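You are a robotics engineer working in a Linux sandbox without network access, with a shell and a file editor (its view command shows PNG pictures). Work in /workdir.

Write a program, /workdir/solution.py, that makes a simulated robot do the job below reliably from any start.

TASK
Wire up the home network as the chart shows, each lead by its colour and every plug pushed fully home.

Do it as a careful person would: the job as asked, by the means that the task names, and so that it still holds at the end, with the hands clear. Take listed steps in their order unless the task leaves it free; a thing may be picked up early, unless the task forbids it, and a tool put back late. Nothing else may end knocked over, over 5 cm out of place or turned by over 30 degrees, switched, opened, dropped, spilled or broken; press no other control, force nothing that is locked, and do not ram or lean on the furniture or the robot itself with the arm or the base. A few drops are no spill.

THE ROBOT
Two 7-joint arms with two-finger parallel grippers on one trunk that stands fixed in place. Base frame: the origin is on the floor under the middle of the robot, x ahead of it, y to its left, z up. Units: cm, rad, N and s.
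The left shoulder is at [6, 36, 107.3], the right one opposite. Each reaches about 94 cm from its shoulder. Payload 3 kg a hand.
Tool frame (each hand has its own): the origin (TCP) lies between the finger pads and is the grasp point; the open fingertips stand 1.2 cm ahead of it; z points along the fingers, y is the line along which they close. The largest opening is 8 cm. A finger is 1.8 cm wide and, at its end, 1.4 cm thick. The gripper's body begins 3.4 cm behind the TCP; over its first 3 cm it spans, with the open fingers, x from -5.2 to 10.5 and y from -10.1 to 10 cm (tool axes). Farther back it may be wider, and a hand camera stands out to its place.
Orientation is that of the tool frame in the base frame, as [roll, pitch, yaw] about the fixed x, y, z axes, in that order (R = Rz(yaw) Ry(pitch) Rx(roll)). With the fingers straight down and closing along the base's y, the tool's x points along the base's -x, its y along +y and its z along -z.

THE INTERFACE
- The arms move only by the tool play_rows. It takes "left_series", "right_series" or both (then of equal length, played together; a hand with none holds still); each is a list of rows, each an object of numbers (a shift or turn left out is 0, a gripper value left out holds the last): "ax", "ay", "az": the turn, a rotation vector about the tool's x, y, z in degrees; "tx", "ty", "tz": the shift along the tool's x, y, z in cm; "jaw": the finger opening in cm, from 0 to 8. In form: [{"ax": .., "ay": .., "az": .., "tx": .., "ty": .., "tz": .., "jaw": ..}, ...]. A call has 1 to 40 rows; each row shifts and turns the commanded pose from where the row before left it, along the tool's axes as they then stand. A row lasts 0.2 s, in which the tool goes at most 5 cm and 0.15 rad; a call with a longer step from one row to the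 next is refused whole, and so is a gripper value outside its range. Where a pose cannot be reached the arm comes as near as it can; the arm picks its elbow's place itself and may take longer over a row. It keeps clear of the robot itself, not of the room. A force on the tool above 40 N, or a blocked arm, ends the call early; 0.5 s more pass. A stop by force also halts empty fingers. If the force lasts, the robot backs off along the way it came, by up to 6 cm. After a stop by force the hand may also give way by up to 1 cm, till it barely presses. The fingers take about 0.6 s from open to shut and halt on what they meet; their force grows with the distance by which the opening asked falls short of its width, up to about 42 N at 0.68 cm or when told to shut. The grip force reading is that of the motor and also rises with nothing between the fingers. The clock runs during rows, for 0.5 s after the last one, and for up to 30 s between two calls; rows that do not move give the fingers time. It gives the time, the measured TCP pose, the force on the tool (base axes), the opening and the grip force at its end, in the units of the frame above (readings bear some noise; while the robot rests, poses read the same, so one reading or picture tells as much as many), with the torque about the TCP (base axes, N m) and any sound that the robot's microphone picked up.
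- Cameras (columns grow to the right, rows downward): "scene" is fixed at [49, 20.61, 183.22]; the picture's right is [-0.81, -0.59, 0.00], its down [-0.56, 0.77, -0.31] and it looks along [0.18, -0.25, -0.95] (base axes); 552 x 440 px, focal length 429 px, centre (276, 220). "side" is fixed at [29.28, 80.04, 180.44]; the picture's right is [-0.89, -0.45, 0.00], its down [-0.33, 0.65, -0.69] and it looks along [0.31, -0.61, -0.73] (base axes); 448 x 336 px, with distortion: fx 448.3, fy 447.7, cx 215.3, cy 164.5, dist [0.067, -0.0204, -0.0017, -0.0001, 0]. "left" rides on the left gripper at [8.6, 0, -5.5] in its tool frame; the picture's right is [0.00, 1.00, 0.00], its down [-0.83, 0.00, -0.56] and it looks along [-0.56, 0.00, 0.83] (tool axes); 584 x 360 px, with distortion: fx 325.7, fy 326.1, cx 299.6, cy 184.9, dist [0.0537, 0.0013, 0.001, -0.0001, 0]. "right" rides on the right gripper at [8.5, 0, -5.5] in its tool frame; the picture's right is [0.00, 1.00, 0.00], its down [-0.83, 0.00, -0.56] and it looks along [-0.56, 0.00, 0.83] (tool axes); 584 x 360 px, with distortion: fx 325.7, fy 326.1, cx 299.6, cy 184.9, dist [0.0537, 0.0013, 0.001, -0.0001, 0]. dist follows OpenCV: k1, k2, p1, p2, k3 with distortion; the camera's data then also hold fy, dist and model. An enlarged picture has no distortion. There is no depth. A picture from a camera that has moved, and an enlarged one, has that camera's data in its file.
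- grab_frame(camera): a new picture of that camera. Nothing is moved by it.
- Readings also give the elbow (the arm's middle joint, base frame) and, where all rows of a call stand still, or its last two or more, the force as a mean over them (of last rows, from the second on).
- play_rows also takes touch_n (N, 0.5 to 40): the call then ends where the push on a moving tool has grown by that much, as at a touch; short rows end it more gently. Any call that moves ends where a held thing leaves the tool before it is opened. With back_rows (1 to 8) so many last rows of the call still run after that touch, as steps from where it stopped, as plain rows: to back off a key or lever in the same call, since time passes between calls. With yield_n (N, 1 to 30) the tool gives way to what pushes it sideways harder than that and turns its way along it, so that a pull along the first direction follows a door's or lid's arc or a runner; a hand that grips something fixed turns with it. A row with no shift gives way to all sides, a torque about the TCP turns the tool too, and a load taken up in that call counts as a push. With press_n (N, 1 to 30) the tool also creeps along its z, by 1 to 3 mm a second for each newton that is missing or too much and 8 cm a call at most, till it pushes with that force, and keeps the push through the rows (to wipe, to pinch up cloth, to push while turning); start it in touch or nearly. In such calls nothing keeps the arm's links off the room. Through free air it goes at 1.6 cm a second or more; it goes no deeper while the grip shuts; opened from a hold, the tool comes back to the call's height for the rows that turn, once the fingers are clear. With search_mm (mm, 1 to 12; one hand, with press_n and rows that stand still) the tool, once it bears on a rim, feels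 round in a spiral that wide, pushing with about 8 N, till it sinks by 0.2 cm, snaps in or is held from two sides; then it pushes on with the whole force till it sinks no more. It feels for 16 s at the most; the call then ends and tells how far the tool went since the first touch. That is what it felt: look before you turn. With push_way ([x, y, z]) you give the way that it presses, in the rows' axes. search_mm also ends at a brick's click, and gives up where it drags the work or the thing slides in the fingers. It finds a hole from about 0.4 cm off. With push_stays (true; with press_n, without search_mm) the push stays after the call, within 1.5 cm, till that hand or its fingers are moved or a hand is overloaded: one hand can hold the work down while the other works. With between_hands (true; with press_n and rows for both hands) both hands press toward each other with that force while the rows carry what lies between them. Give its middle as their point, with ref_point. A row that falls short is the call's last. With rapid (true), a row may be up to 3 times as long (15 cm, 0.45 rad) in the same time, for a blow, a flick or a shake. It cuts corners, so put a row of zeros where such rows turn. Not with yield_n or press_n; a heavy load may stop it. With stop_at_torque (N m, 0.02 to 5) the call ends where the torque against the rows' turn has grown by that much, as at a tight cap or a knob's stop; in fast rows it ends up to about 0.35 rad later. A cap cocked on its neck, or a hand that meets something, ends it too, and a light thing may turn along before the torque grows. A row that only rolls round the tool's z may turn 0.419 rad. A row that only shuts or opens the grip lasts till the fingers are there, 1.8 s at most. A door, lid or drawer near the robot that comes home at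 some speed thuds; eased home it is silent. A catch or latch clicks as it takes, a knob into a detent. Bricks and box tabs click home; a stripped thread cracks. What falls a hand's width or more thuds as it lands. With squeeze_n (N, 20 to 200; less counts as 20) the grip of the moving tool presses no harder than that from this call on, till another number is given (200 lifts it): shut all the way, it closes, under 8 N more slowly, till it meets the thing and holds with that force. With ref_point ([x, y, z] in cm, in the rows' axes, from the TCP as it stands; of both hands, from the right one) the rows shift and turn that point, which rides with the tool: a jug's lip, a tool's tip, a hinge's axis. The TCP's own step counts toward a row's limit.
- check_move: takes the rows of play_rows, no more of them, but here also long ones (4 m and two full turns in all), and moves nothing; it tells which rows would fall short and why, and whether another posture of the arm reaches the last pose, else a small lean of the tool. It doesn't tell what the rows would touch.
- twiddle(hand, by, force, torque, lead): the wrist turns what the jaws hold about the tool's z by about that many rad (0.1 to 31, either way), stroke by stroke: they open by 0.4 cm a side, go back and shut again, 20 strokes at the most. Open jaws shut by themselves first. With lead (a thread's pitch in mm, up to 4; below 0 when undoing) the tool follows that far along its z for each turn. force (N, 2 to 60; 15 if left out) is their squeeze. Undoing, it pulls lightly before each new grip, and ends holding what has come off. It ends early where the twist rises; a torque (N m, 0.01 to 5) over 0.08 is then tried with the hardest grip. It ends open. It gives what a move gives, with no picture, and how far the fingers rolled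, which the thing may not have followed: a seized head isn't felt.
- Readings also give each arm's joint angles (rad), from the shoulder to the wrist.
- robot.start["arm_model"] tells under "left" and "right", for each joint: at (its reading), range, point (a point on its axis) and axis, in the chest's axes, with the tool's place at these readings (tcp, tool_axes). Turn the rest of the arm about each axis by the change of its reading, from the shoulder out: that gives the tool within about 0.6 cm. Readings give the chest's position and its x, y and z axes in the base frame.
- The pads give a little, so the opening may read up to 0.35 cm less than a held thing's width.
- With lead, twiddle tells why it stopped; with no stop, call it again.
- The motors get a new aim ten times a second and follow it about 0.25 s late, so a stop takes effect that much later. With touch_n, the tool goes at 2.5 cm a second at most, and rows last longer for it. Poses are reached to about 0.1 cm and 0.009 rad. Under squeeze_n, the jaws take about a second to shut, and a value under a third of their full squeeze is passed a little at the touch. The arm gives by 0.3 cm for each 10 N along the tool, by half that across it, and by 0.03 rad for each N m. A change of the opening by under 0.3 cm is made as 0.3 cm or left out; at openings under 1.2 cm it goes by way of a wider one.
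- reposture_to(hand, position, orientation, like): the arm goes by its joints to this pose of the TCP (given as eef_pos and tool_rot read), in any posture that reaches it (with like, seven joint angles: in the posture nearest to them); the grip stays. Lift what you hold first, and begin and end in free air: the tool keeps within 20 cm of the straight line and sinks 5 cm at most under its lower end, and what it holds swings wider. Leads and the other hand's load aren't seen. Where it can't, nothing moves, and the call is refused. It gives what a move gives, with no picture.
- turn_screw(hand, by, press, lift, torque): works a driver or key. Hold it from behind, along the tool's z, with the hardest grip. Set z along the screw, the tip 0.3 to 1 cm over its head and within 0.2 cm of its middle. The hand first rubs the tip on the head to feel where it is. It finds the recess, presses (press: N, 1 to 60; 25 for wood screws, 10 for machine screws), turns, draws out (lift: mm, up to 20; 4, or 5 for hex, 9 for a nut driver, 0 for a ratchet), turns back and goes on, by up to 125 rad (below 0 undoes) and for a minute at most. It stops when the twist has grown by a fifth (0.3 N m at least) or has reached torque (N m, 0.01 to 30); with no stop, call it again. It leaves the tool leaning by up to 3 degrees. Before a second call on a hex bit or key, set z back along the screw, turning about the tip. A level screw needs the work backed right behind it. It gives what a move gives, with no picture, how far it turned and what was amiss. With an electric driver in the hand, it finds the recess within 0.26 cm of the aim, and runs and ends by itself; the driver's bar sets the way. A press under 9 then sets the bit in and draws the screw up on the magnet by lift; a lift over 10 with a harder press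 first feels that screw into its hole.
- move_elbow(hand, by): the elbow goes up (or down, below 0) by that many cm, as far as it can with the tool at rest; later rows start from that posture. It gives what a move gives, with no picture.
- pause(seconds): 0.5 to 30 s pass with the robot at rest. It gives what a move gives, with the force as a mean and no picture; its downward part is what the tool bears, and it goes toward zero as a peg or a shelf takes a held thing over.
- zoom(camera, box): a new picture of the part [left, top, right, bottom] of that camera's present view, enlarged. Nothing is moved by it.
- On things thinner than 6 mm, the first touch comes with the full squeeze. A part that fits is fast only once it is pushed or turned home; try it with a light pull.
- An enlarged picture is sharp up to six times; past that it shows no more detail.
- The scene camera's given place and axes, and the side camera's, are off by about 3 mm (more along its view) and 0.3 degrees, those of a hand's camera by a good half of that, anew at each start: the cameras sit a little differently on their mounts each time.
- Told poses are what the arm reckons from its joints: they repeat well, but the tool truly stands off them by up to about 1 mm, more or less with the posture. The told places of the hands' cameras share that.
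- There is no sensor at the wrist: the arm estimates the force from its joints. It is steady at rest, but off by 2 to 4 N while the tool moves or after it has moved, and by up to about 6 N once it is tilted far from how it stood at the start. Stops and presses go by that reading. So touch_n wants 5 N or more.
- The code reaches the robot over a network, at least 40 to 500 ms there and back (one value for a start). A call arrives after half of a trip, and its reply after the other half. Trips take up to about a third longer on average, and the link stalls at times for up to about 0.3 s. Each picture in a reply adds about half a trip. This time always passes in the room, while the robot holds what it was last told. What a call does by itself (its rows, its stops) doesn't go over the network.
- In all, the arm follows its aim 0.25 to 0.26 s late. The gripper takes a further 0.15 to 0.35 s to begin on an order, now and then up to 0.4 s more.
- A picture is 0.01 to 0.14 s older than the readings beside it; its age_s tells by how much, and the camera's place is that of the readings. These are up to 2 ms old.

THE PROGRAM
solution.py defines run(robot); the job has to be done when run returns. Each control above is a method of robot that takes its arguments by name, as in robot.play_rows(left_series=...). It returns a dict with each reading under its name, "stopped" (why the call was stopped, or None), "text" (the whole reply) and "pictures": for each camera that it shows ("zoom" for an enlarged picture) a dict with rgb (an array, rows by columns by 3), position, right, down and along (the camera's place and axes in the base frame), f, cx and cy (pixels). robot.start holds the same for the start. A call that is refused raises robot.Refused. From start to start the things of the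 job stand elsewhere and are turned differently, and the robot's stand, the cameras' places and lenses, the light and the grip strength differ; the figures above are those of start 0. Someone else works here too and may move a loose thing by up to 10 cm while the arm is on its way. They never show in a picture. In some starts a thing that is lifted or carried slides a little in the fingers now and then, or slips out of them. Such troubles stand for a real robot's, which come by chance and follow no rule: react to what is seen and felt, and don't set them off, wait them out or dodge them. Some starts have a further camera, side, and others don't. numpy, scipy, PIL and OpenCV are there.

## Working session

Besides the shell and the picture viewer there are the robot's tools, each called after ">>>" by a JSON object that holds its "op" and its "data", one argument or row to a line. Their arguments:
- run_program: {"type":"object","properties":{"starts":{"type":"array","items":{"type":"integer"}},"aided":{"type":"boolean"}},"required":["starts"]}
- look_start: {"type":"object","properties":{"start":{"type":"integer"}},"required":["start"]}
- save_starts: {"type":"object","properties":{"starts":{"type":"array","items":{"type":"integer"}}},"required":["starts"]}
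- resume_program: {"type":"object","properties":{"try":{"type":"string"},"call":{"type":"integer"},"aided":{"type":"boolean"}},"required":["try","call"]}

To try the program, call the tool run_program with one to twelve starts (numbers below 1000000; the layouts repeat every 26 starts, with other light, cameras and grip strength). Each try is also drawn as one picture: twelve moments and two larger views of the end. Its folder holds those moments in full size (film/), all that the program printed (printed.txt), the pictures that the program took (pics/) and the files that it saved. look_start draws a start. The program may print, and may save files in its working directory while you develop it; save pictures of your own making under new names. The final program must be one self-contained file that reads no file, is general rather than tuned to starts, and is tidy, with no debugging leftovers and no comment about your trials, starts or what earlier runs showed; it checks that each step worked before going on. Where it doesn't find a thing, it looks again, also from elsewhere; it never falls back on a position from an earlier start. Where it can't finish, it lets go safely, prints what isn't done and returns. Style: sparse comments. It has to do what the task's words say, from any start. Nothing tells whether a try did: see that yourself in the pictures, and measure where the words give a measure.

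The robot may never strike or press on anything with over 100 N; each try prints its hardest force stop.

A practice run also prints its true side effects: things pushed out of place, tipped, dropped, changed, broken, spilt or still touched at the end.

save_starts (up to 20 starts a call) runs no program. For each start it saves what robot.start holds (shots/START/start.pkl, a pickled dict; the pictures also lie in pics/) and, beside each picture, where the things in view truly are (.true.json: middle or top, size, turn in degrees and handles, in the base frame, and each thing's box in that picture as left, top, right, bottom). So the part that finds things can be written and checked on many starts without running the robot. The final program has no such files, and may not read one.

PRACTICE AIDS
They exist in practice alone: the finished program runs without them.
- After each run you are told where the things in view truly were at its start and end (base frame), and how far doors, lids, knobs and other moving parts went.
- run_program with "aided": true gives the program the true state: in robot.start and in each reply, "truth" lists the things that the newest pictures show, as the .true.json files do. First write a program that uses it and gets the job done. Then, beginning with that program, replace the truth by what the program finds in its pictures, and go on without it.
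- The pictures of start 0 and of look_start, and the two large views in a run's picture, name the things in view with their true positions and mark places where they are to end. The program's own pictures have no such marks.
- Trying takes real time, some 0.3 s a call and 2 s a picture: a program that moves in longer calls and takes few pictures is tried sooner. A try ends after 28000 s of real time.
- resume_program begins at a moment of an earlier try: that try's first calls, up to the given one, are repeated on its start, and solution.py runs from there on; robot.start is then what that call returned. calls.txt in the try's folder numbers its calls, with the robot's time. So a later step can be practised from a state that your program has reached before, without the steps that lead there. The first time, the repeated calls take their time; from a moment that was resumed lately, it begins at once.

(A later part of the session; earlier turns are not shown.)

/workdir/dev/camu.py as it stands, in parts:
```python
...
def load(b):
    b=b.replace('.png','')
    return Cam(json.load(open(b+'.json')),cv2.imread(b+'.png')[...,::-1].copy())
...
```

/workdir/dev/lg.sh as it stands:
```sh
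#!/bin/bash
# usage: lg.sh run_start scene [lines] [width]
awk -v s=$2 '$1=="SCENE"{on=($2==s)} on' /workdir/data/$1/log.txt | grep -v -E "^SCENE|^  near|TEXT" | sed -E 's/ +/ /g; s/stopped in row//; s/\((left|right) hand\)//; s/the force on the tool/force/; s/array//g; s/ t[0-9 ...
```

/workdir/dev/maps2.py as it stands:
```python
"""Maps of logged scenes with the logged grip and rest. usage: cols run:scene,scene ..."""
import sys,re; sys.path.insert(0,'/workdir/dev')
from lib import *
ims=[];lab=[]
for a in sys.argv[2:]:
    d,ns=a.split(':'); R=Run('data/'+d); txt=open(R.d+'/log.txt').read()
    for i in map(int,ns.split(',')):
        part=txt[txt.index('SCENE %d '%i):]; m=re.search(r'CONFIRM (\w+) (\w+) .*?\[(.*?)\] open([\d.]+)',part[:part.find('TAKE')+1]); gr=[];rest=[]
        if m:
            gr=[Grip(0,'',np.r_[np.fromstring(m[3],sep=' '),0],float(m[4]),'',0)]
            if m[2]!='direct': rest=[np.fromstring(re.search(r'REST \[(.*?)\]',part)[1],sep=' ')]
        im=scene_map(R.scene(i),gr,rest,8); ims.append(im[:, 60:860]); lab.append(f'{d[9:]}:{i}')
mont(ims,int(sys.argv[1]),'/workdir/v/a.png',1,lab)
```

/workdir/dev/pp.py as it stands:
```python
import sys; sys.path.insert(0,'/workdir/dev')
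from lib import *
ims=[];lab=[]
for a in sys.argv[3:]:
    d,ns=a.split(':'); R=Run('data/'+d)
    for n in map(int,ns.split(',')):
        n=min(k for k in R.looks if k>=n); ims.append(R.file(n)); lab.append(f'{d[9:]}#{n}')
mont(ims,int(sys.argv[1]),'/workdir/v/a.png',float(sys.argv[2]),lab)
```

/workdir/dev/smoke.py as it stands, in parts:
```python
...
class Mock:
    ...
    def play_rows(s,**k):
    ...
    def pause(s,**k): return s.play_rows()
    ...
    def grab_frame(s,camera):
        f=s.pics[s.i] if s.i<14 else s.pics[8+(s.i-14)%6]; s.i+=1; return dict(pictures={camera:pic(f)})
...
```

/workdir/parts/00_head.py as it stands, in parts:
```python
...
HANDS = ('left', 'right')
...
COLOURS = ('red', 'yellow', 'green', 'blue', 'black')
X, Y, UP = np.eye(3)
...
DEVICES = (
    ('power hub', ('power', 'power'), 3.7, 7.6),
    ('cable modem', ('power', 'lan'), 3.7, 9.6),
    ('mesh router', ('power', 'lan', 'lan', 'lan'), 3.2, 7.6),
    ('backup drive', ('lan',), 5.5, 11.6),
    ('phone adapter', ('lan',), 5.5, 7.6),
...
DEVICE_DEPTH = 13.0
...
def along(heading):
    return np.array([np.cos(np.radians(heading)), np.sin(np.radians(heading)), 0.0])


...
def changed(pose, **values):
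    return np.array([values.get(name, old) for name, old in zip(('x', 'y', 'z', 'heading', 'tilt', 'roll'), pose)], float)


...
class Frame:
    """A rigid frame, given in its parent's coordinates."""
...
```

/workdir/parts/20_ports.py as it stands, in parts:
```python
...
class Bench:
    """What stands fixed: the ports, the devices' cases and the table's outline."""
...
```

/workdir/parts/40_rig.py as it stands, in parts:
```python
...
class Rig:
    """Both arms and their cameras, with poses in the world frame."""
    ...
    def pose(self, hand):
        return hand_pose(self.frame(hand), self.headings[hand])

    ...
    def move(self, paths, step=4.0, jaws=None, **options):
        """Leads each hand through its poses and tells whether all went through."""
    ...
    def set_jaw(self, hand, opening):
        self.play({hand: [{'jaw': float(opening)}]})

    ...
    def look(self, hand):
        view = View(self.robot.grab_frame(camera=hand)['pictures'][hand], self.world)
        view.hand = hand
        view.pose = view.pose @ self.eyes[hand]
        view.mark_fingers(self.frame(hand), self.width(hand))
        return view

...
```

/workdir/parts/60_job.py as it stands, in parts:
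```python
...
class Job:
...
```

```bash
cd /workdir; dev/lg.sh 011_start11 0 24 200; dev/lg.sh 011_start8 6 24 200; dev/lg.sh 011_start8 8 18 200; sed -n 28,50p runs/011_start11/calls.txt | tr '\n' ';'
```

```text
 CHOOSE yellow direct port3 left cost1.6 [ 0.3 11.7 1.6 69. 14.9] open3.1 behind0.0 flip0
 #30 l 6 [ 0.27 11.73 8.52 69.17 14.78 0.02] w 8.0 F [-0. -1. 1.] q0.5,0.9,-0.6
 CONFIRM yellow direct port3 left cost1.6 [ 0.4 12.1 1.5 71.6 15.4] open3.1 behind0.0 flip0
 #33 l 5 [ 0.48 11.99 3.85 71.58 15.3 -0.21] w 3.05 F [ 0. -1. -2.] q0.5,1.0,-0.6
 #34 l 5 [ 0.44 12.14 1.91 71.58 15.3 -0.21] w 3.05 F [-1. -3. -1.] {'touch_n': 8} q0.5,1.1,-0.6
 #35 l 11 [ 0.44 12.13 1.32 71.52 15.7 0.09] w 3.05 F [-1. -3. 1.] {'touch_n': 6}  9 : force changed q0.5,1.1,-0.6
 #36 l 2 [ 0.4 12.02 1.46 71.52 15.7 0.09] w 3.05 F [-1. -2. -0.] q0.5,1.1,-0.6
 #37 l 1 [ 0.4 12.03 1.45 71.52 15.7 0.09] w 1.4 F [-1. -2. -0.] q0.5,1.1,-0.6
 TAKE True
 #38 inhand [('yellow', ([ 0.7 , 12.76, 0.52]), ([ 0.3 , 0.73, -0.93]), 71.0, 90)]
 #39 l 15 [-9.83 -0.03 8.04 46.08 11.69 0.09] w 1.4 F [-1. 0. 1.] q0.7,0.7,-0.5
 #40 l 15 [ -5.89 -21.99 5.24 0. 15.13 -0.44] w 1.4 F [-2. -2. 0.] q0.7,0.9,-0.3
 #41 inhand [('yellow', ([ -5.05, -22.05, 4.32]), ([ 0.84, -0.06, -0.92]), 0.0, 89)]
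 #42 l 5 [ -4.07 -21.9 5.15 -0.11 15.18 0.09] w 1.4 F [-2. -1. -1.] {'touch_n': 8} q0.7,0.9,-0.3
 #43 l 5 [ -2.64 -21.81 5.2 -0.51 14.21 0.38] w 1.4 F [-3. -2. 1.] {'press_n': 25, 'search_mm': 4}  5 : it sank and bears again, or is held from two sides; the commanded pose is now the measured one q
 #44 inhand [('yellow', ([ -1.85, -21.84, 4.22]), ([ 0.79, -0.04, -0.98]), 0.0, 87)]
 #45 l 7 [ -5.87 -22.02 5.13 0.19 15.01 -0.09] w 1.4 F [-2. -1. -0.] q0.7,0.9,-0.3
 #46 inhand [('yellow', ([ -5.05, -22.05, 4.12]), ([ 0.82, -0.03, -1.01]), 0.0, 87)]
 #47 l 5 [ -4.09 -21.97 5.2 0.13 15.7 0.21] w 1.4 F [-3. -2. 1.] {'touch_n': 8} q0.7,0.9,-0.3
 #48 l 5 [ -2.63 -21.89 5.21 0.06 14.27 0.89] w 1.4 F [-3. -1. 0.] {'press_n': 25, 'search_mm': 8}  5 : it sank and bears again, or is held from two sides; the commanded pose is now the measured one q
 #49 inhand [('yellow', ([ -1.85, -21.84, 4.22]), ([ 0.78, 0.04, -0.99]), 0.0, 87)]
 #50 l 7 [ -5.91 -22.02 5.17 -0.11 15.3 -0.09] w 1.4 F [-3. -2. 0.] q0.7,0.9,-0.3
 #51 inhand [('yellow', ([ -5.05, -22.05, 4.22]), ([ 0.86, -0.03, -0.95]), 0.0, 87)]
 PLUGIN False
 CHOOSE red direct port2 left cost8.3 [-18.5 -17.7 1.5 -70.4 11.6] open1.9 behind0.0 flip0
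 #110 l 6 [-18.46 -17.63 8.47 -70.47 11.69 -0.21] w 8.0 F [-1. -1. -1.] q0.2,0.5,0.2
 CONFIRM red direct port2 left cost8.3 [-18.6 -17.8 1.5 -71.6 12.8] open1.9 behind0.0 flip0
 #113 l 5 [-18.59 -17.82 3.68 -71.56 12.72 0.09] w 1.88 F [-0. -0. 1.] q0.2,0.6,0.2
 #114 l 5 [-18.57 -17.71 1.88 -71.56 12.61 0.09] w 1.88 F [-0. -1. 1.] {'touch_n': 8} q0.1,0.6,0.2
 #115 l 11 [-18.54 -17.7 1.81 -71.56 12.61 0.02] w 1.88 F [-1. -1. 2.] {'touch_n': 6}  5 : force changed q0.1,0.6,0.2
 #116 l 2 [-18.64 -17.83 1.82 -71.44 13.01 -0.44] w 1.88 F [-0. -1. 0.] q0.1,0.6,0.2
 #117 l 1 [-18.65 -17.82 1.86 -71.44 13.01 -0.44] w 1.07 F [-0. -1. -0.] q0.1,0.6,0.2
 TAKE True
 #118 inhand [('red', ([-18.19, -19.06, 0.66]), ([ 0.46, -1.24, -1.2 ]), -71.0, 90)]
 #119 l 11 [-12.45 -16.74 8.07 -36.03 11.52 -0.03] w 1.07 F [-0. -0. 0.] q0.4,0.6,-0.0
 #120 l 10 [ -6.25 -15.62 5.75 -0.34 10.54 -0.09] w 1.07 F [-0. -0. -1.] q0.5,0.8,-0.3
 #121 inhand [('red', ([ -4.89, -15.65, 4.56]), ([ 1.36, -0.03, -1.19]), 0.0, 88)]
 #122 l 5 [ -4.27 -15.54 5.73 0.13 10.08 0.09] w 1.07 F [-1. -1. 0.] {'touch_n': 8} q0.5,0.8,-0.3
 #123 l 5 [ -3.04 -15.54 5.88 0.53 9.68 -1.01] w 1.07 F [-9. 0. -1.] {'press_n': 25, 'search_mm': 4} q0.5,0.8,-0.2
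 #124 inhand [('red', ([ -1.89, -15.55, 4.56]), ([ 1.15, -0.01, -1.32]), 0.0, 82)]
 #125 l 7 [ -5.9 -15.57 5.85 -0.17 10.49 -0.09] w 1.07 F [-0. 0. 0.] q0.5,0.8,-0.2
 #126 inhand [('red', ([ -4.69, -15.55, 4.56]), ([ 1.21, 0.02, -1.29]), -1.0, 83)]
 #127 l 5 [ -4.33 -15.58 5.66 -0.17 10.49 -0.09] w 1.07 F [-2. -0. 1.] {'touch_n': 8} q0.5,0.8,-0.2
 #128 l 5 [ -2.99 -15.6 5.71 1.33 9.28 -1.52] w 1.07 F [-9. 13. -8.] {'press_n': 25, 'search_mm': 8} q0.5,0.8,-0.2
 #129 inhand [('red', ([ -1.89, -15.65, 4.46]), ([ 1.1 , -0.05, -1.25]), 2.0, 85)]
 #130 l 7 [ -5.92 -16.4 6.34 -0.74 11. -0.89] w 1.07 F [ 0. 0. -0.] q0.5,0.8,-0.2
 #131 inhand [('red', ([ -4.69, -16.45, 4.96]), ([ 1.23, -0.05, -1.38]), 0.0, 83)]
 PLUGIN False
 CHOOSE yellow direct port5 left cost2.0 [-11. -27.7 1.6 -88. 29.8] open3.1 behind0.0 flip0
 #150 l 8 [-11. -27.65 8.57 -87.83 29.51 0.03] w 8.0 F [ 1. -0. 1.] q0.0,0.7,0.4
 CONFIRM yellow direct port5 left cost2.0 [-11.2 -27.9 1.6 -85.7 28.5] open3.1 behind0.0 flip0
 #153 l 5 [-11.26 -27.99 3.79 -85.65 28.82 -0.32] w 3.16 F [1. 1. 1.] q0.1,0.8,0.4
 #154 l 5 [-11.18 -27.92 2.02 -85.88 28.42 -0.02] w 3.16 F [1. 0. 0.] {'touch_n': 8} q0.1,0.9,0.4
 #155 l 11 [-11.18 -27.9 1.51 -85.88 28.3 -0.02] w 3.16 F [ 0. -0. 1.] {'touch_n': 6}  9 : force changed q0.1,0.9,0.4
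 #156 l 2 [-11.18 -27.91 1.62 -85.37 28.42 0.02] w 3.16 F [-0. -1. 0.] q0.1,0.9,0.4
 #157 l 1 [-11.18 -27.91 1.62 -85.37 28.42 0.02] w 1.39 F [ 0. -0. 0.] q0.1,0.9,0.4
 TAKE True
 #158 inhand [('yellow', ([-11.08, -28.75, 0.66]), ([ 0.1 , -0.84, -0.96]), -86.0, 90)]
 #159 l 14 [ -8.51 -32.1 8. -42.97 12.09 0.21] w 1.39 F [-0. -0. -0.] q0.6,0.8,-0.1
 #160 l 13 [ -5.84 -36.13 5.32 -0.17 25.1 0.09] w 1.42 F [-1. 0. -2.] q0.9,1.0,-0.5
 #161 inhand [('yellow', ([ -5.08, -36.15, 4.36]), ([ 0.76, -0.02, -0.96]), -1.0, 87)]
 #162 l 5 [ -3.97 -36.1 5.45 -0.17 25.1 0.09] w 1.42 F [-0. -0. -1.] {'touch_n': 8} q0.9,1.1,-0.5
 #163 l 5 [ -2.48 -36.1 5.37 -1.08 24.24 0.21] w 1.39 F [-2. -0. 0.] {'press_n': 25, 'search_mm': 4}  5 : it sank and bears again, or is held from two sides; the commanded pose is now the measured one
 #164 inhand [('yellow', ([ -1.68, -36.15, 4.36]), ([ 0.8 , -0.05, -1.01]), -1.0, 86)]
 #165 l 7 [ -5.78 -36.08 5.36 0.13 24.58 -0.09] w 1.39 F [ 1. -0. -1.] q0.9,1.0,-0.4
 #166 inhand [('yellow', ([ -4.98, -36.15, 4.36]), ([ 0.8 , -0.07, -1. ]), 0.0, 86)]
28 25.9 s play_rows;29 26.1 s grab_frame;30 28.8 s play_rows;31 28.9 s grab_frame;32 29.4 s check_move;33 31.8 s play_rows;34 33.4 s play_rows;35 35.8 s play_rows;36 36.9 s play_rows;37 38.1 s play_rows;38 38.3 s grab_frame;39 42.0 s play_rows;40 45.7 s play_rows;41 45.8 s grab_frame;42 47.6 s play_rows;43 57.9 s play_rows;44 58.0 s grab_frame;45 60.2 s play_rows;46 60.4 s grab_frame;47 62.1 s play_rows;48 67.6 s play_rows;49 67.7 s grab_frame;50 69.8 s play_rows;
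```

```bash
cd /workdir; cp solution.py dev/solution_011.py; cat > solution.py <<'E'
import numpy as np
from scipy.spatial.transform import Rotation
def run(robot):
    r = robot.start
    hand = 'left' if r['left_width'] < 2 else 'right'
    def show(tag, r):
        T = [(t['name'][:6], t['centre'], t['tilt']) for t in r.get('truth') or [] if 'plug' in t['name'] and abs(t['centre'][1] - r[hand + '_eef_pos'][1]) < 1 and t['centre'][0] > 74]
        print(tag, r.get('time_s'), r[hand + '_eef_pos'], r[hand + '_tool_rot'], r[hand + '_contact_force'], r['stopped'], r.get('heard'), T)
    show('start', r)
    R = Rotation.from_euler('xyz', r[hand + '_tool_rot']).as_matrix()
    way = R.T @ [1, 0, 0]
    rows = lambda d, n: [dict(zip(('tx', 'ty', 'tz'), (way * d).tolist()))] * n
    r = robot.play_rows(**{hand + '_series': rows(0.06, 30)}, touch_n=37); show('push', r)
    g = robot.grab_frame(camera=hand); show('look', {**r, **g})
    r = robot.pause(seconds=0.5); show('pause', r)
E
```

```text
(no output)
```

>>> {"op": "resume_program", "data": {
  "try": "011_start11",
  "call": 43,
  "aided": true
}}

```text
start 11: the program ran to its end; ended at 65 s after 3 calls; force stops 0; side effects: net yellow lead a is still touched; picture: runs/012_start11/film.png
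truly, at the start (base frame, cm): red lead middle [70.0, 11.5, 74.3]; red plug middle [74.7, 30.1, 74.6], turned -10.0 degrees; red plug middle [67.9, -7.6, 74.6], turned 170.0 degrees; black lead middle [50.8, 4.9, 74.1]; black plug middle [53.9, 24.0, 74.6], turned 1.0 degrees; black plug middle [54.7, -14.2, 74.6], turned -179.0 degrees; yellow lead middle [70.9, 22.3, 74.4]; yellow plug middle [78.7, 40.0, 74.6], turned -18.0 degrees; yellow plug middle [66.7, 3.4, 74.6], turned 162.0 degrees; blue lead middle [75.0, -38.3, 74.3]; blue plug middle [71.8, -18.8, 74.6], turned 16.0 degrees; blue plug middle [82.1, -56.0, 74.6], turned -164.0 degrees; green lead middle [56.1, -22.1, 74.3]; green plug middle [57.9, -2.3, 74.6], turned 5.0 degrees; green plug middle [61.5, -40.7, 74.6], turned -175.0 degrees
truly, at the end (base frame, cm): red lead middle [70.0, 11.5, 74.3]; red plug middle [74.8, 30.0, 74.6], turned -11.0 degrees; red plug middle [67.9, -7.6, 74.6], turned 170.0 degrees; black lead middle [50.8, 4.9, 74.1]; black plug middle [54.7, -14.2, 74.6], turned -179.0 degrees; yellow lead middle [62.7, 7.2, 76.3]; yellow plug middle [76.8, 5.3, 78.3], turned -90.0 degrees; yellow plug middle [66.3, -0.2, 74.7], turned -113.0 degrees; blue lead middle [75.0, -38.3, 74.3]; blue plug middle [71.8, -18.8, 74.6], turned 16.0 degrees; blue plug middle [82.1, -56.0, 74.6], turned -164.0 degrees; green lead middle [56.1, -22.1, 74.3]; green plug middle [57.9, -2.3, 74.6], turned 5.0 degrees; green plug middle [61.5, -40.7, 74.6], turned -175.0 degrees; wiring chart middle [105.5, -7.7, 90.3], turned -82.0 degrees
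start 57.9 [75.51, 5.35, 79.29] [3.135, 0.248, 3.131] [-2.6, -2.3, 0.7] stopped in row 5 (left hand): it sank and bears again, or is held from two sides; the commanded pose is now the measured one None [('yellow', [76.3, 5.3, 78.3], 87)]
push 64.0 [76.02, 5.28, 79.24] [3.129, 0.234, 3.135] [-7.3, -1.2, 2.4] stopped in row 27 (left hand): the force on the tool changed by as much as was asked; the commanded pose now lies on the row's line, as far along as the tool got snap [('yellow', [76.8, 5.3, 78.3], 88)]
look 64.0 [76.02, 5.28, 79.24] [3.129, 0.234, 3.135] [-7.3, -1.2, 2.4] None snap [('yellow', [76.8, 5.3, 78.3], 88)]
pause 65.2 [76.02, 5.28, 79.24] [3.129, 0.234, 3.135] [-7.5, -1.0, 2.9] None None [('yellow', [76.8, 5.3, 78.3], 88)]
```

```bash
cd /workdir; cat > dev/t9.py <<'E'
"""Loose LAN plugs whose height shows a roll."""
import sys,pickle,glob,numpy as np
for d in sorted(glob.glob(f'data/{sys.argv[1]}_*')):
    D=pickle.load(open(d+'/dbg.pkl','rb')); last={}
    for i,S in enumerate(D['scenes']):
        if len(S['views'])<3: continue
        T={(t[0],tuple(t[1].round(0))):t for n in S['views'] for t in D['looks'][n]['truth']}
        for t in T.values():
            h=t[4][1]-t[4][0]; ex=h-5*abs(np.cos(np.radians(t[3])))*0.55
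            if t[0] in('yellow','green','blue') and t[1][2]<3.5 and h>1.42:
                k=(t[0],tuple((t[1]/3).round(0)))
                if k not in last: print(d[14:],i,t[0],t[1].round(1),'yaw',t[2],'tilt',t[3],'z',t[4].round(1),'anch',[p for p in S['seated'] if D['cal']['chart'][p]==t[0]])
                last[k]=1
E
python3 dev/t9.py 011; python3 - <<'E'
import pickle
D=pickle.load(open('/workdir/data/011_start4/dbg.pkl','rb'))
print([t for t in D['looks'][497]['raw'] if 'yellow' in t['name']])
print([t for t in D['looks'][235]['raw'] if 'yellow' in t['name']])
E
```

```text
1 2 blue [-14.2 -39.8   0.8] yaw 67.0 tilt 82 z [-0.2  1.7] anch []
1 8 blue [-16.2 -37.1   0.9] yaw 89.0 tilt 79 z [-0.2  2.1] anch []
1 15 blue [-13.6 -62.5   0.8] yaw -66.0 tilt 87 z [-0.1  1.6] anch [6]
1 17 blue [-13.4 -61.8   0.8] yaw -69.0 tilt 86 z [-0.1  1.6] anch [6]
1 50 yellow [-17.3 -35.2   0.7] yaw -107.0 tilt 90 z [-0.   1.5] anch []
1 62 yellow [-17.4 -40.    0.7] yaw -104.0 tilt 87 z [-0.1  1.4] anch [3]
1 64 yellow [-19.2 -34.2   0.7] yaw -100.0 tilt 86 z [-0.1  1.4] anch [3]
1 68 yellow [-20.3 -34.4   0.7] yaw -103.0 tilt 86 z [-0.1  1.4] anch [3]
1 71 yellow [-16.9 -41.4   0.7] yaw -88.0 tilt 85 z [-0.1  1.5] anch [3]
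1 76 yellow [-10.6 -35.3   0.7] yaw -49.0 tilt 86 z [-0.1  1.4] anch [3]
1 86 yellow [-25.2 -37.1   0.7] yaw -114.0 tilt 84 z [-0.1  1.6] anch [3]
10 22 yellow [-13.6   0.8   0.7] yaw 91.0 tilt 80 z [-0.3  1.8] anch []
2 6 blue [  0.4 -80.7   0.6] yaw -38.0 tilt 85 z [-0.2  1.4] anch []
2 14 blue [ -6.6 -71.4   0.6] yaw -33.0 tilt 84 z [-0.2  1.4] anch []
2 16 blue [ -5.6 -64.2   0.6] yaw -17.0 tilt 85 z [-0.2  1.4] anch []
3 2 yellow [ -3.3 -27.4   0.7] yaw 2.0 tilt 88 z [-0.1  1.5] anch [3]
3 20 blue [-12.7 -47.    0.6] yaw 33.0 tilt 93 z [-0.2  1.3] anch []
4 0 yellow [-19.    1.8   0.8] yaw 93.0 tilt 87 z [-0.   1.5] anch []
4 2 blue [ -1.8 -78.4   0.8] yaw -9.0 tilt 87 z [-0.   1.5] anch []
4 16 yellow [-18.9  -3.8   0.9] yaw 71.0 tilt 87 z [-0.   1.8] anch []
4 16 yellow [-18.5 -37.1   0.9] yaw -42.0 tilt 79 z [-0.1  2. ] anch []
4 18 yellow [-20.9  -2.3   0.9] yaw 145.0 tilt 86 z [-0.   1.8] anch []
4 18 yellow [-19.6 -38.    1. ] yaw -80.0 tilt 87 z [-0.   1.9] anch []
4 24 yellow [-19.9 -36.4   0.8] yaw -35.0 tilt 90 z [0.1 1.6] anch []
4 24 blue [-10.3 -56.    0.8] yaw -40.0 tilt 84 z [-0.   1.7] anch []
4 26 blue [-11.  -56.8   0.9] yaw -50.0 tilt 85 z [-0.   1.8] anch [6]
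4 92 yellow [-22.5  -1.7   0.9] yaw 148.0 tilt 88 z [0.1 1.7] anch []
4 110 yellow [-23.4  -1.5   0.9] yaw 152.0 tilt 90 z [0.1 1.6] anch []
5 13 blue [ -9.8 -73.7   0.6] yaw -74.0 tilt 87 z [-0.2  1.3] anch []
5 23 blue [-11.5 -62.2   0.6] yaw -74.0 tilt 87 z [-0.2  1.3] anch [6]
6 31 yellow [-19.4  -8.1   0.7] yaw 97.0 tilt 86 z [-0.1  1.4] anch [5]
6 33 yellow [-19.5  -8.6   0.7] yaw 98.0 tilt 86 z [-0.1  1.4] anch [5]
7 14 blue [ -8.4 -70.    0.7] yaw -44.0 tilt 84 z [-0.1  1.6] anch []
7 24 blue [-12.3 -60.1   0.7] yaw -55.0 tilt 87 z [-0.1  1.6] anch [6]
8 20 yellow [-13.7  -9.8   0.9] yaw 58.0 tilt 80 z [-0.1  1.9] anch []
8 34 yellow [-15.3 -20.5   1.2] yaw 61.0 tilt 94 z [0.3 2. ] anch [5]
[{'name': 'yellow lead', 'centre': [51.6, 22.4, 74.1], 'corners': [[55.7, 38.1, 75.0], [56.1, 7.2, 74.8], [56.1, 7.2, 74.8], [55.7, 38.1, 75.0]], 'top_z': 75.3}, {'name': 'yellow plug', 'centre': [57.0, 40.0, 74.8], 'size': [1.5, 1.2, 5.0], 'yaw': 55.0, 'tilt': 86, 'foot_top_z': [73.9, 75.8]}, {'name': 'yellow plug', 'centre': [57.8, 5.7, 74.7], 'size': [1.5, 1.2, 5.0], 'yaw': -124.0, 'tilt': 90, 'foot_top_z': [74.0, 75.5]}]
[{'name': 'yellow lead', 'centre': [57.5, 24.6, 74.3], 'corners': [[59.0, 41.7, 74.8], [59.2, 7.6, 74.6], [59.2, 7.6, 74.6], [59.0, 41.7, 74.8]], 'top_z': 74.8}, {'name': 'yellow plug', 'centre': [59.0, 44.0, 74.7], 'size': [1.5, 1.2, 5.0], 'yaw': 2.0, 'tilt': 87, 'foot_top_z': [73.9, 75.4]}, {'name': 'yellow plug', 'centre': [59.2, 5.3, 74.6], 'size': [1.5, 1.2, 5.0], 'yaw': 178.0, 'tilt': 90, 'foot_top_z': [74.0, 75.2]}]
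```

```bash
cd /workdir; ls dev; cat dev/build.py; dev/lg.sh 011_start1 64 10 160; cat dev/edit.py dev/keep.sh
```

```text
base.py
build.py
camu.py
dbg.py
edit.py
keep.sh
kin.py
lg.sh
lib.py
maps.py
maps2.py
mont.py
near.py
pp.py
smoke.py
solution_011.py
summ.py
t1.py
t2.py
t3.py
t4.py
t5.py
t6.py
t7.py
t8.py
t9.py
x1.py
x2.py
import glob, sys
parts = sorted(glob.glob('/workdir/parts/*.py'))
src = ''.join(open(f).read() for f in parts)
for extra in sys.argv[1:]:
    src += '\n\n' + open(extra).read()
open('/workdir/solution.py', 'w').write(src)
compile(src, 'solution.py', 'exec')
print(len(src.splitlines()), 'lines')
 CHOOSE yellow direct port5 left cost17.3 [ -18.8 -33.1 1.6 -104.9 31. ] open2.2 behind0.0 flip0
 #827 l 9 [ -18.81 -33.2 8.6 -105.12 31.23 0.09] w 7.96 F [-1. -1. 1.] q0.4,0.6,0.1
 CONFIRM yellow direct port5 left cost1.8 [ -19. -33.3 1.6 -100. 24. ] open3.1 behind0.0 flip0
 #830 l 6 [-18.96 -33.21 3.79 -99.9 23.89 0.09] w 3.15 F [-0. 0. 2.] q0.5,0.7,0.1
 #831 l 5 [-18.92 -33.26 2.62 -99.9 23.89 0.32] w 3.15 F [-1. -0. 2.] {'touch_n': 8}  5 : force changed q0.5,0.7,0.1
 TAKE False
 #832 l 1 [-18.92 -33.25 2.62 -99.9 23.89 0.32] w 4.34 F [-1. -0. 1.] q0.5,0.7,0.1
 #833 l 12 [-18.68 -32.29 14.95 -99.96 0.11 0.21] w 4.34 F [2. 1. 0.] q0.8,0.5,-0.2
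def sub(f,*pairs):
    p=f if f.startswith('/') else '/workdir/parts/'+f
    s=open(p).read()
    for a,b in zip(pairs[::2],pairs[1::2]):
        assert s.count(a)==1,(f,a,s.count(a)); s=s.replace(a,b)
    open(p,'w').write(s)
def between(f,a,b,new):
    p=f if f.startswith('/') else '/workdir/parts/'+f
    s=open(p).read(); i=s.index(a); j=s.index(b,i) if b else len(s)
    open(p,'w').write(s[:i]+new+s[j:])
#!/bin/bash
for d in /workdir/runs/$1_start*; do n=/workdir/data/$(basename $d); mkdir -p $n; cp $d/pics/* $d/log.txt $d/dbg.pkl $d/calls.txt $n/ 2>/dev/null; done
```

```bash
cd /workdir; for s in 71 76 80 82 86; do dev/lg.sh 011_start1 $s 8 160 | tail -6; done; grep -E "^  near (65|72|77|81|83|87) " data/011_start1/log.txt | cut -c1-200; python3 dev/pp.py 3 1 011_start1:828,1000,1060
```

```text
 impassable right [-18.12 -34.14 1.27 113.38 5. 0. ] right hand would fall short: row 4, 5, 6 (row 4: the arm would meet the other arm; short by 12.4 cm and 0.4
 CONFIRM yellow direct port5 left cost18.9 [-16.8 -40.8 1.5 -88.7 17.7] open2.2 behind0.0 flip0
 #908 l 5 [-16.9 -40.8 3.68 -88.67 17.48 0.09] w 2.15 F [-1. 1. 2.] q0.5,0.8,0.2
 #909 l 5 [-16.72 -40.76 2.51 -88.67 17.48 0.26] w 2.16 F [-2. -0. 2.] {'touch_n': 8}  5 : force changed q0.5,0.9,0.2
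 TAKE False
 #910 l 1 [-16.72 -40.76 2.51 -88.67 17.59 0.26] w 3.35 F [-1. -0. 2.] q0.5,0.9,0.2
 CONFIRM yellow direct port5 right cost1.5 [-11.1 -34.3 1.5 -49.5 11.9] open3.1 behind0.0 flip0
 #960 r 5 [-11.01 -34.35 3.67 -49.65 12.2 -0.03] w 3.08 F [-0. -3. 2.] q0.9,0.9,-0.4
 #961 r 5 [-11.1 -34.14 2.3 -49.31 11.97 0.09] w 3.08 F [-1. -2. 6.] {'touch_n': 8} q0.8,0.9,-0.4
 #962 r 14 [-11.05 -34.08 2.27 -49.2 11.97 0.09] w 3.09 F [ 1. -1. 2.] {'touch_n': 6}  5 : force changed q0.8,0.9,-0.4
 TAKE False
 #963 r 1 [-11.17 -34.23 2.2 -49.48 12.09 -0.21] w 4.29 F [ 2. -1. 0.] q0.9,0.9,-0.4
 impassable right [-19.66 -32.77 1.27 111.21 5. 0. ] right hand would fall short: row 4, 5, 6 (row 4: the arm would meet the other arm; short by 13.9 cm and 0.4
 CONFIRM yellow direct port5 left cost18.8 [-18.4 -39.2 1.6 -87.9 21.9] open2.2 behind0.0 flip0
 #1010 l 5 [-18.37 -39.18 3.7 -87.98 21.72 0.09] w 2.2 F [-2. 0. 2.] q0.6,0.8,0.1
 #1011 l 5 [-18.31 -39.15 2.48 -87.98 22.4 0.21] w 2.2 F [-1. 0. 3.] {'touch_n': 8}  5 : force changed q0.6,0.8,0.1
 TAKE False
 #1012 l 1 [-18.31 -39.14 2.47 -87.98 22.4 0.09] w 3.41 F [-1. 1. 2.] q0.6,0.8,0.1
 CONFIRM yellow direct port5 left cost19.9 [-18.1 -39.4 1.5 -89.6 12.8] open2.2 behind0.0 flip0
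 #1032 l 5 [-18.24 -39.45 3.68 -89.36 12.72 0.03] w 2.17 F [-1. 0. 1.] q0.7,0.8,-0.1
 #1033 l 5 [-17.96 -39.41 2.48 -89.25 12.78 0.26] w 2.17 F [-1. 0. 2.] {'touch_n': 8}  5 : force changed q0.7,0.8,-0.1
 TAKE False
 #1034 l 1 [-17.97 -39.41 2.48 -89.36 12.78 0.32] w 3.37 F [-1. -0. 1.] q0.7,0.8,-0.1
 #1035 l 10 [-18. -38.43 15. -89.25 -0.11 0.21] w 3.37 F [-1. -0. -0.] q0.8,0.6,-0.2
 CONFIRM yellow direct port5 left cost3.8 [ -24.7 -36.3 1.6 -112.6 20.6] open2.2 behind0.0 flip0
 #1078 l 5 [ -24.79 -36.31 3.77 -112.56 20.17 -0.32] w 2.24 F [-2. 1. 2.] q0.6,0.7,0.1
 #1079 l 5 [ -24.73 -36.31 1.93 -112.68 20.8 -0.02] w 2.24 F [-1. 0. 2.] {'touch_n': 8} q0.6,0.7,0.1
 #1080 l 11 [ -24.72 -36.34 1.41 -112.68 20.8 -0.02] w 2.24 F [-1. -0. 2.] {'touch_n': 6}  9 : force changed q0.6,0.7,0.1
 #1081 l 2 [ -24.61 -36.26 1.53 -112.28 20.4 0.21] w 2.24 F [-0. -0. 1.] q0.6,0.7,0.1
 #1082 l 1 [ -24.62 -36.27 1.52 -112.28 20.4 0.21] w 1.4 F [-0. -0. 1.] q0.6,0.7,0.1
  near 65 #826 r2254 [0, 2, 3, 6, 7, 8, 9] yel(-19,-34,0.6 h-100 p-1 m0.03) 
  near 72 #903 r2462 [0, 2, 3, 6, 7, 8, 9] yel(-17,-41,0.6 h-89 p-2 m0.03) bla(-15,-42,0.7 h-75 p-0 m0.08) bla(-16,-39,0.2 h95 p-22 m0.12 ERR -3.1,0.0,-0.3,166,22) 
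  near 77 #956 r2578 [0, 2, 3, 6, 7, 8, 9] yel(-11,-35,0.6 h-50 p-3 m0.02) 
  near 81 #1005 r2697 [0, 2, 3, 6, 7, 8, 9] yel(-18,-40,0.5 h-88 p-3 m0.02) bla(-17,-39,0.3 h121 p9 m0.06 ERR -1.7,-0.1,-0.3,-178,9) bla(-16,-40,0.6 h-65 p9 m0.07 ERR 0.1,0.1,0.1,-4,9) 
  near 83 #1028 r2734 [0, 2, 3, 6, 7, 8, 9] yel(-18,-40,0.6 h-90 p-2 m0.03) bla(-16,-39,0.4 h119 p10 m0.05 ERR -1.8,-0.1,-0.2,-178,10) bla(-15,-41,0.7 h-52 p-3 m0.09 ERR 0.1,-0.1,0.1,11,3) 
  near 87 #1074 r2834 [0, 2, 3, 6, 7, 8, 9] yel(-25,-37,0.6 h-113 p-4 m0.04) bla(-21,-39,0.6 h-76 p2 m0.04) 
```

View /workdir/v/a.png

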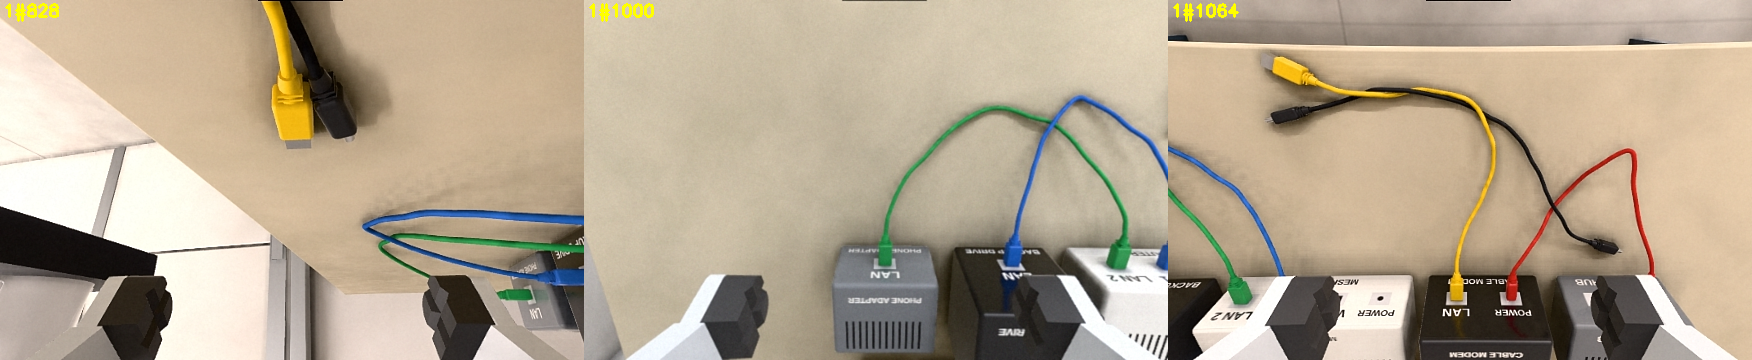

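```bash
cd /workdir; cat > dev/exp.py <<'E'
"""Builds an experiment for resume_program: parts + a Job restored from a logged try + the given file (defines experiment(job))."""
import glob, sys, pickle, json
import numpy as np
run, scene, body = sys.argv[1], int(sys.argv[2]), sys.argv[3]
D = pickle.load(open(f'/workdir/data/{run}/dbg.pkl', 'rb')); c = D['cal']; S = D['scenes'][scene]
L = lambda a: np.asarray(a).tolist()
src = ''.join(open(f).read() for f in sorted(glob.glob('/workdir/parts/*.py')))
src += f'''
def run(robot):
    job = Job.__new__(Job); rig = job.rig = Rig.__new__(Rig)
    rig.robot, rig.reading, rig.sounds = robot, robot.start, ''
    rig.world = Frame(*{[L(x) for x in c['row']]})
    rig.eyes = {{h: Frame(*e) for h, e in { {h: [L(x) for x in e] for h, e in c['eyes'].items()} }.items()}}
    rig.shoulders = {{h: np.array(s) for h, s in { {h: L(s) for h, s in c['shoulders'].items()} }.items()}}
    rig.headings = dict.fromkeys(HANDS, 0.0)
    rig.postures = {{'left': [0.562, -0.297, 0.14, 2.313, 0.045, 1.122, 0.675], 'right': [-0.005, -0.403, 0.07, 2.442, 0.03, 1.103, 0.045]}}
    b = job.bench = Bench.__new__(Bench); b.ports = np.array({L(c['places'])}); b.middle = (b.ports[0] + b.ports[-1]) / 2 * Y; b.table = {L(c['table'])}
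    b.devices, first = [], 0
    for _, kinds, overhang, height in DEVICES:
        left, right = b.ports[first, 1], b.ports[first + len(kinds) - 1, 1]
        b.devices.append(((0, right - overhang, 0), (DEVICE_DEPTH, left + overhang, height))); first += len(kinds)
    job.chart = {c['chart']}; job.seated = set({sorted(S['seated'])}); job.setbacks = dict.fromkeys(COLOURS, 0); job.misses = []
    experiment(job)
'''
src += open(body).read() + '\n' + open('/workdir/dev/dbg.py').read()
open('/workdir/solution.py', 'w').write(src); compile(src, 's', 'exec')
E
cat > dev/x3.py <<'E'
def experiment(job):
    rig = job.rig; hand = 'left'
    def truth(tag):
        v = rig.look(hand); print(tag, [(t[0], t[1], t[2], t[3], t[4]) for t in v.truth if t[0] == 'yellow'])
    p = rig.pose(hand)
    for side in (1,):
        centre = p[:3] * (1, 1, 0) + 0.8 * along(p[3]); across = side * along(p[3] + 90)
        rig.set_jaw(hand, 3.2)
        arc = [np.r_[centre + (0.6 - 0.5 * np.cos(a) + 1.5 * np.sin(a) - 1.6) * across + (0.5 * np.sin(a) + 1.5 * np.cos(a) + 1.2 - 0.12) * UP, p[3], 0, 0] for a in np.radians(np.arange(0, 91, 15))]
        rig.move({hand: [changed(p, z=4), changed(arc[0], z=4)]}, 1.5)
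        truth('over')
        rig.move({hand: [arc[0] + (0, 0, 0.4, 0, 0, 0)]}, 0.5)
        for a in arc:
            rig.move({hand: [a]}, 0.25)
            print(rig.pose(hand), rig.reading[hand + '_contact_force']); truth('arc')
        rig.move({hand: [changed(arc[-1], z=9)]}, 1.5)
        truth('end')
E
python3 dev/exp.py 011_start4 28 dev/x3.py
```

```text
(no output)
```

>>> {"op": "resume_program", "data": {
  "try": "011_start4",
  "call": 455,
  "aided": true
}}

```text
start 4: the program ran to its end; ended at 694 s after 20 calls; force stops 0; side effects: none; picture: runs/013_start4/film.png
truly, at the start (base frame, cm): red lead middle [68.7, 25.7, 74.3]; red plug middle [71.7, 44.6, 74.6], turned -5.0 degrees; red plug middle [68.2, 6.6, 74.6], turned 175.0 degrees; black lead middle [55.6, 30.4, 74.3]; black plug middle [62.9, 48.5, 74.6], turned -11.0 degrees; black plug middle [55.5, 10.8, 74.6], turned 174.0 degrees; yellow lead middle [57.6, 24.7, 74.3]; yellow plug middle [58.9, 44.1, 74.7], turned 3.0 degrees; yellow plug middle [59.2, 5.3, 74.6], turned 178.0 degrees; blue lead middle [71.7, -18.2, 74.3]; blue plug middle [71.6, 1.2, 74.6], turned 6.0 degrees; blue plug middle [75.7, -37.2, 74.6], turned -174.0 degrees; green lead middle [62.9, -20.4, 74.3]; green plug middle [65.5, -0.9, 74.6], turned 4.0 degrees; green plug middle [68.2, -39.4, 74.6], turned -176.0 degrees
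truly, at the end (base frame, cm): red lead middle [66.8, 34.5, 76.2]; red plug middle [76.6, 42.3, 78.2], turned -90.0 degrees; red plug middle [76.6, 26.7, 78.3], turned -90.0 degrees; black lead middle [67.0, 24.0, 76.5]; black plug middle [76.6, 36.7, 78.2], turned -89.0 degrees; black plug middle [76.6, 11.3, 78.2], turned -89.0 degrees; yellow lead middle [51.5, 22.4, 74.2]; yellow plug middle [58.1, 39.2, 74.6], turned -32.0 degrees; yellow plug middle [57.8, 5.9, 74.6], turned -137.0 degrees; blue lead middle [66.7, -7.1, 76.2]; blue plug middle [76.8, 0.9, 78.2], turned -90.0 degrees; blue plug middle [76.8, -15.4, 78.2], turned -90.0 degrees; green lead middle [66.7, -16.8, 76.0]; green plug middle [76.8, -4.3, 78.2], turned -90.0 degrees; green plug middle [76.8, -29.4, 78.2], turned -91.0 degrees
over [('yellow', array([-20.92,  -2.3 ,   0.88]), 145.0, 86, array([-0.02,  1.88])), ('yellow', array([-20.04, -36.5 ,   0.78]), -35.0, 90, array([0.08, 1.58]))]
[-20.93 -37.8    2.75 -38.51  -0.29   0.21] [-1.3, -0.5, 3.9]
arc [('yellow', array([-20.92,  -2.3 ,   0.88]), 145.0, 86, array([-0.02,  1.88])), ('yellow', array([-20.04, -36.5 ,   0.88]), -39.0, 90, array([0.08, 1.68]))]
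[-20.58 -37.35   2.79 -38.51   0.29   0.21] [-0.4, -0.9, 6.1]
arc [('yellow', array([-20.82,  -2.4 ,   0.98]), 83.0, 86, array([-0.02,  1.98])), ('yellow', array([-19.84, -36.3 ,   0.98]), -39.0, 90, array([0.08, 1.98]))]
[-20.32 -36.99   2.67 -37.94   0.29   0.09] [2.7, 0.3, 5.4]
arc [('yellow', array([-20.02,  -3.  ,   0.88]), 58.0, 90, array([0.08, 1.78])), ('yellow', array([-19.74, -36.1 ,   0.98]), -39.0, 90, array([0.08, 1.98]))]
[-20.44 -36.79   2.12 -38.57  -0.4   -0.03] [-0.5, -0.6, -1.6]
arc [('yellow', array([-19.82,  -3.1 ,   0.68]), 58.0, 90, array([0.08, 1.28])), ('yellow', array([-20.14, -36.4 ,   0.68]), -47.0, 89, array([0.08, 1.38]))]
[-19.94 -36.49   2.27 -38.51   0.11  -0.21] [-1.2, 0.2, -1.5]
arc [('yellow', array([-19.82,  -3.1 ,   0.68]), 58.0, 90, array([0.08, 1.28])), ('yellow', array([-20.14, -36.4 ,   0.68]), -47.0, 89, array([0.08, 1.38]))]
[-19.81 -36.3    1.99 -38.06   0.11  -0.21] [-0.1, 0.1, 0.0]
arc [('yellow', array([-19.82,  -3.1 ,   0.68]), 58.0, 90, array([0.08, 1.28])), ('yellow', array([-20.14, -36.4 ,   0.68]), -47.0, 89, array([0.08, 1.38]))]
[-19.7  -36.2    1.51 -38.51  -0.4    0.02] [-0.1, 1.0, -0.5]
arc [('yellow', array([-19.82,  -3.1 ,   0.68]), 58.0, 90, array([0.08, 1.28])), ('yellow', array([-20.14, -36.4 ,   0.68]), -47.0, 89, array([0.08, 1.38]))]
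end [('yellow', array([-19.82,  -3.1 ,   0.68]), 58.0, 90, array([0.08, 1.28])), ('yellow', array([-20.14, -36.4 ,   0.68]), -47.0, 89, array([0.08, 1.38]))]
 real 1166
```

```bash
cd /workdir; python3 dev/maps2.py 2 011_start2:18,20,22 011_start1:48 011_start21:12,14 011_start6:31,41
```

```text
(no output)
```

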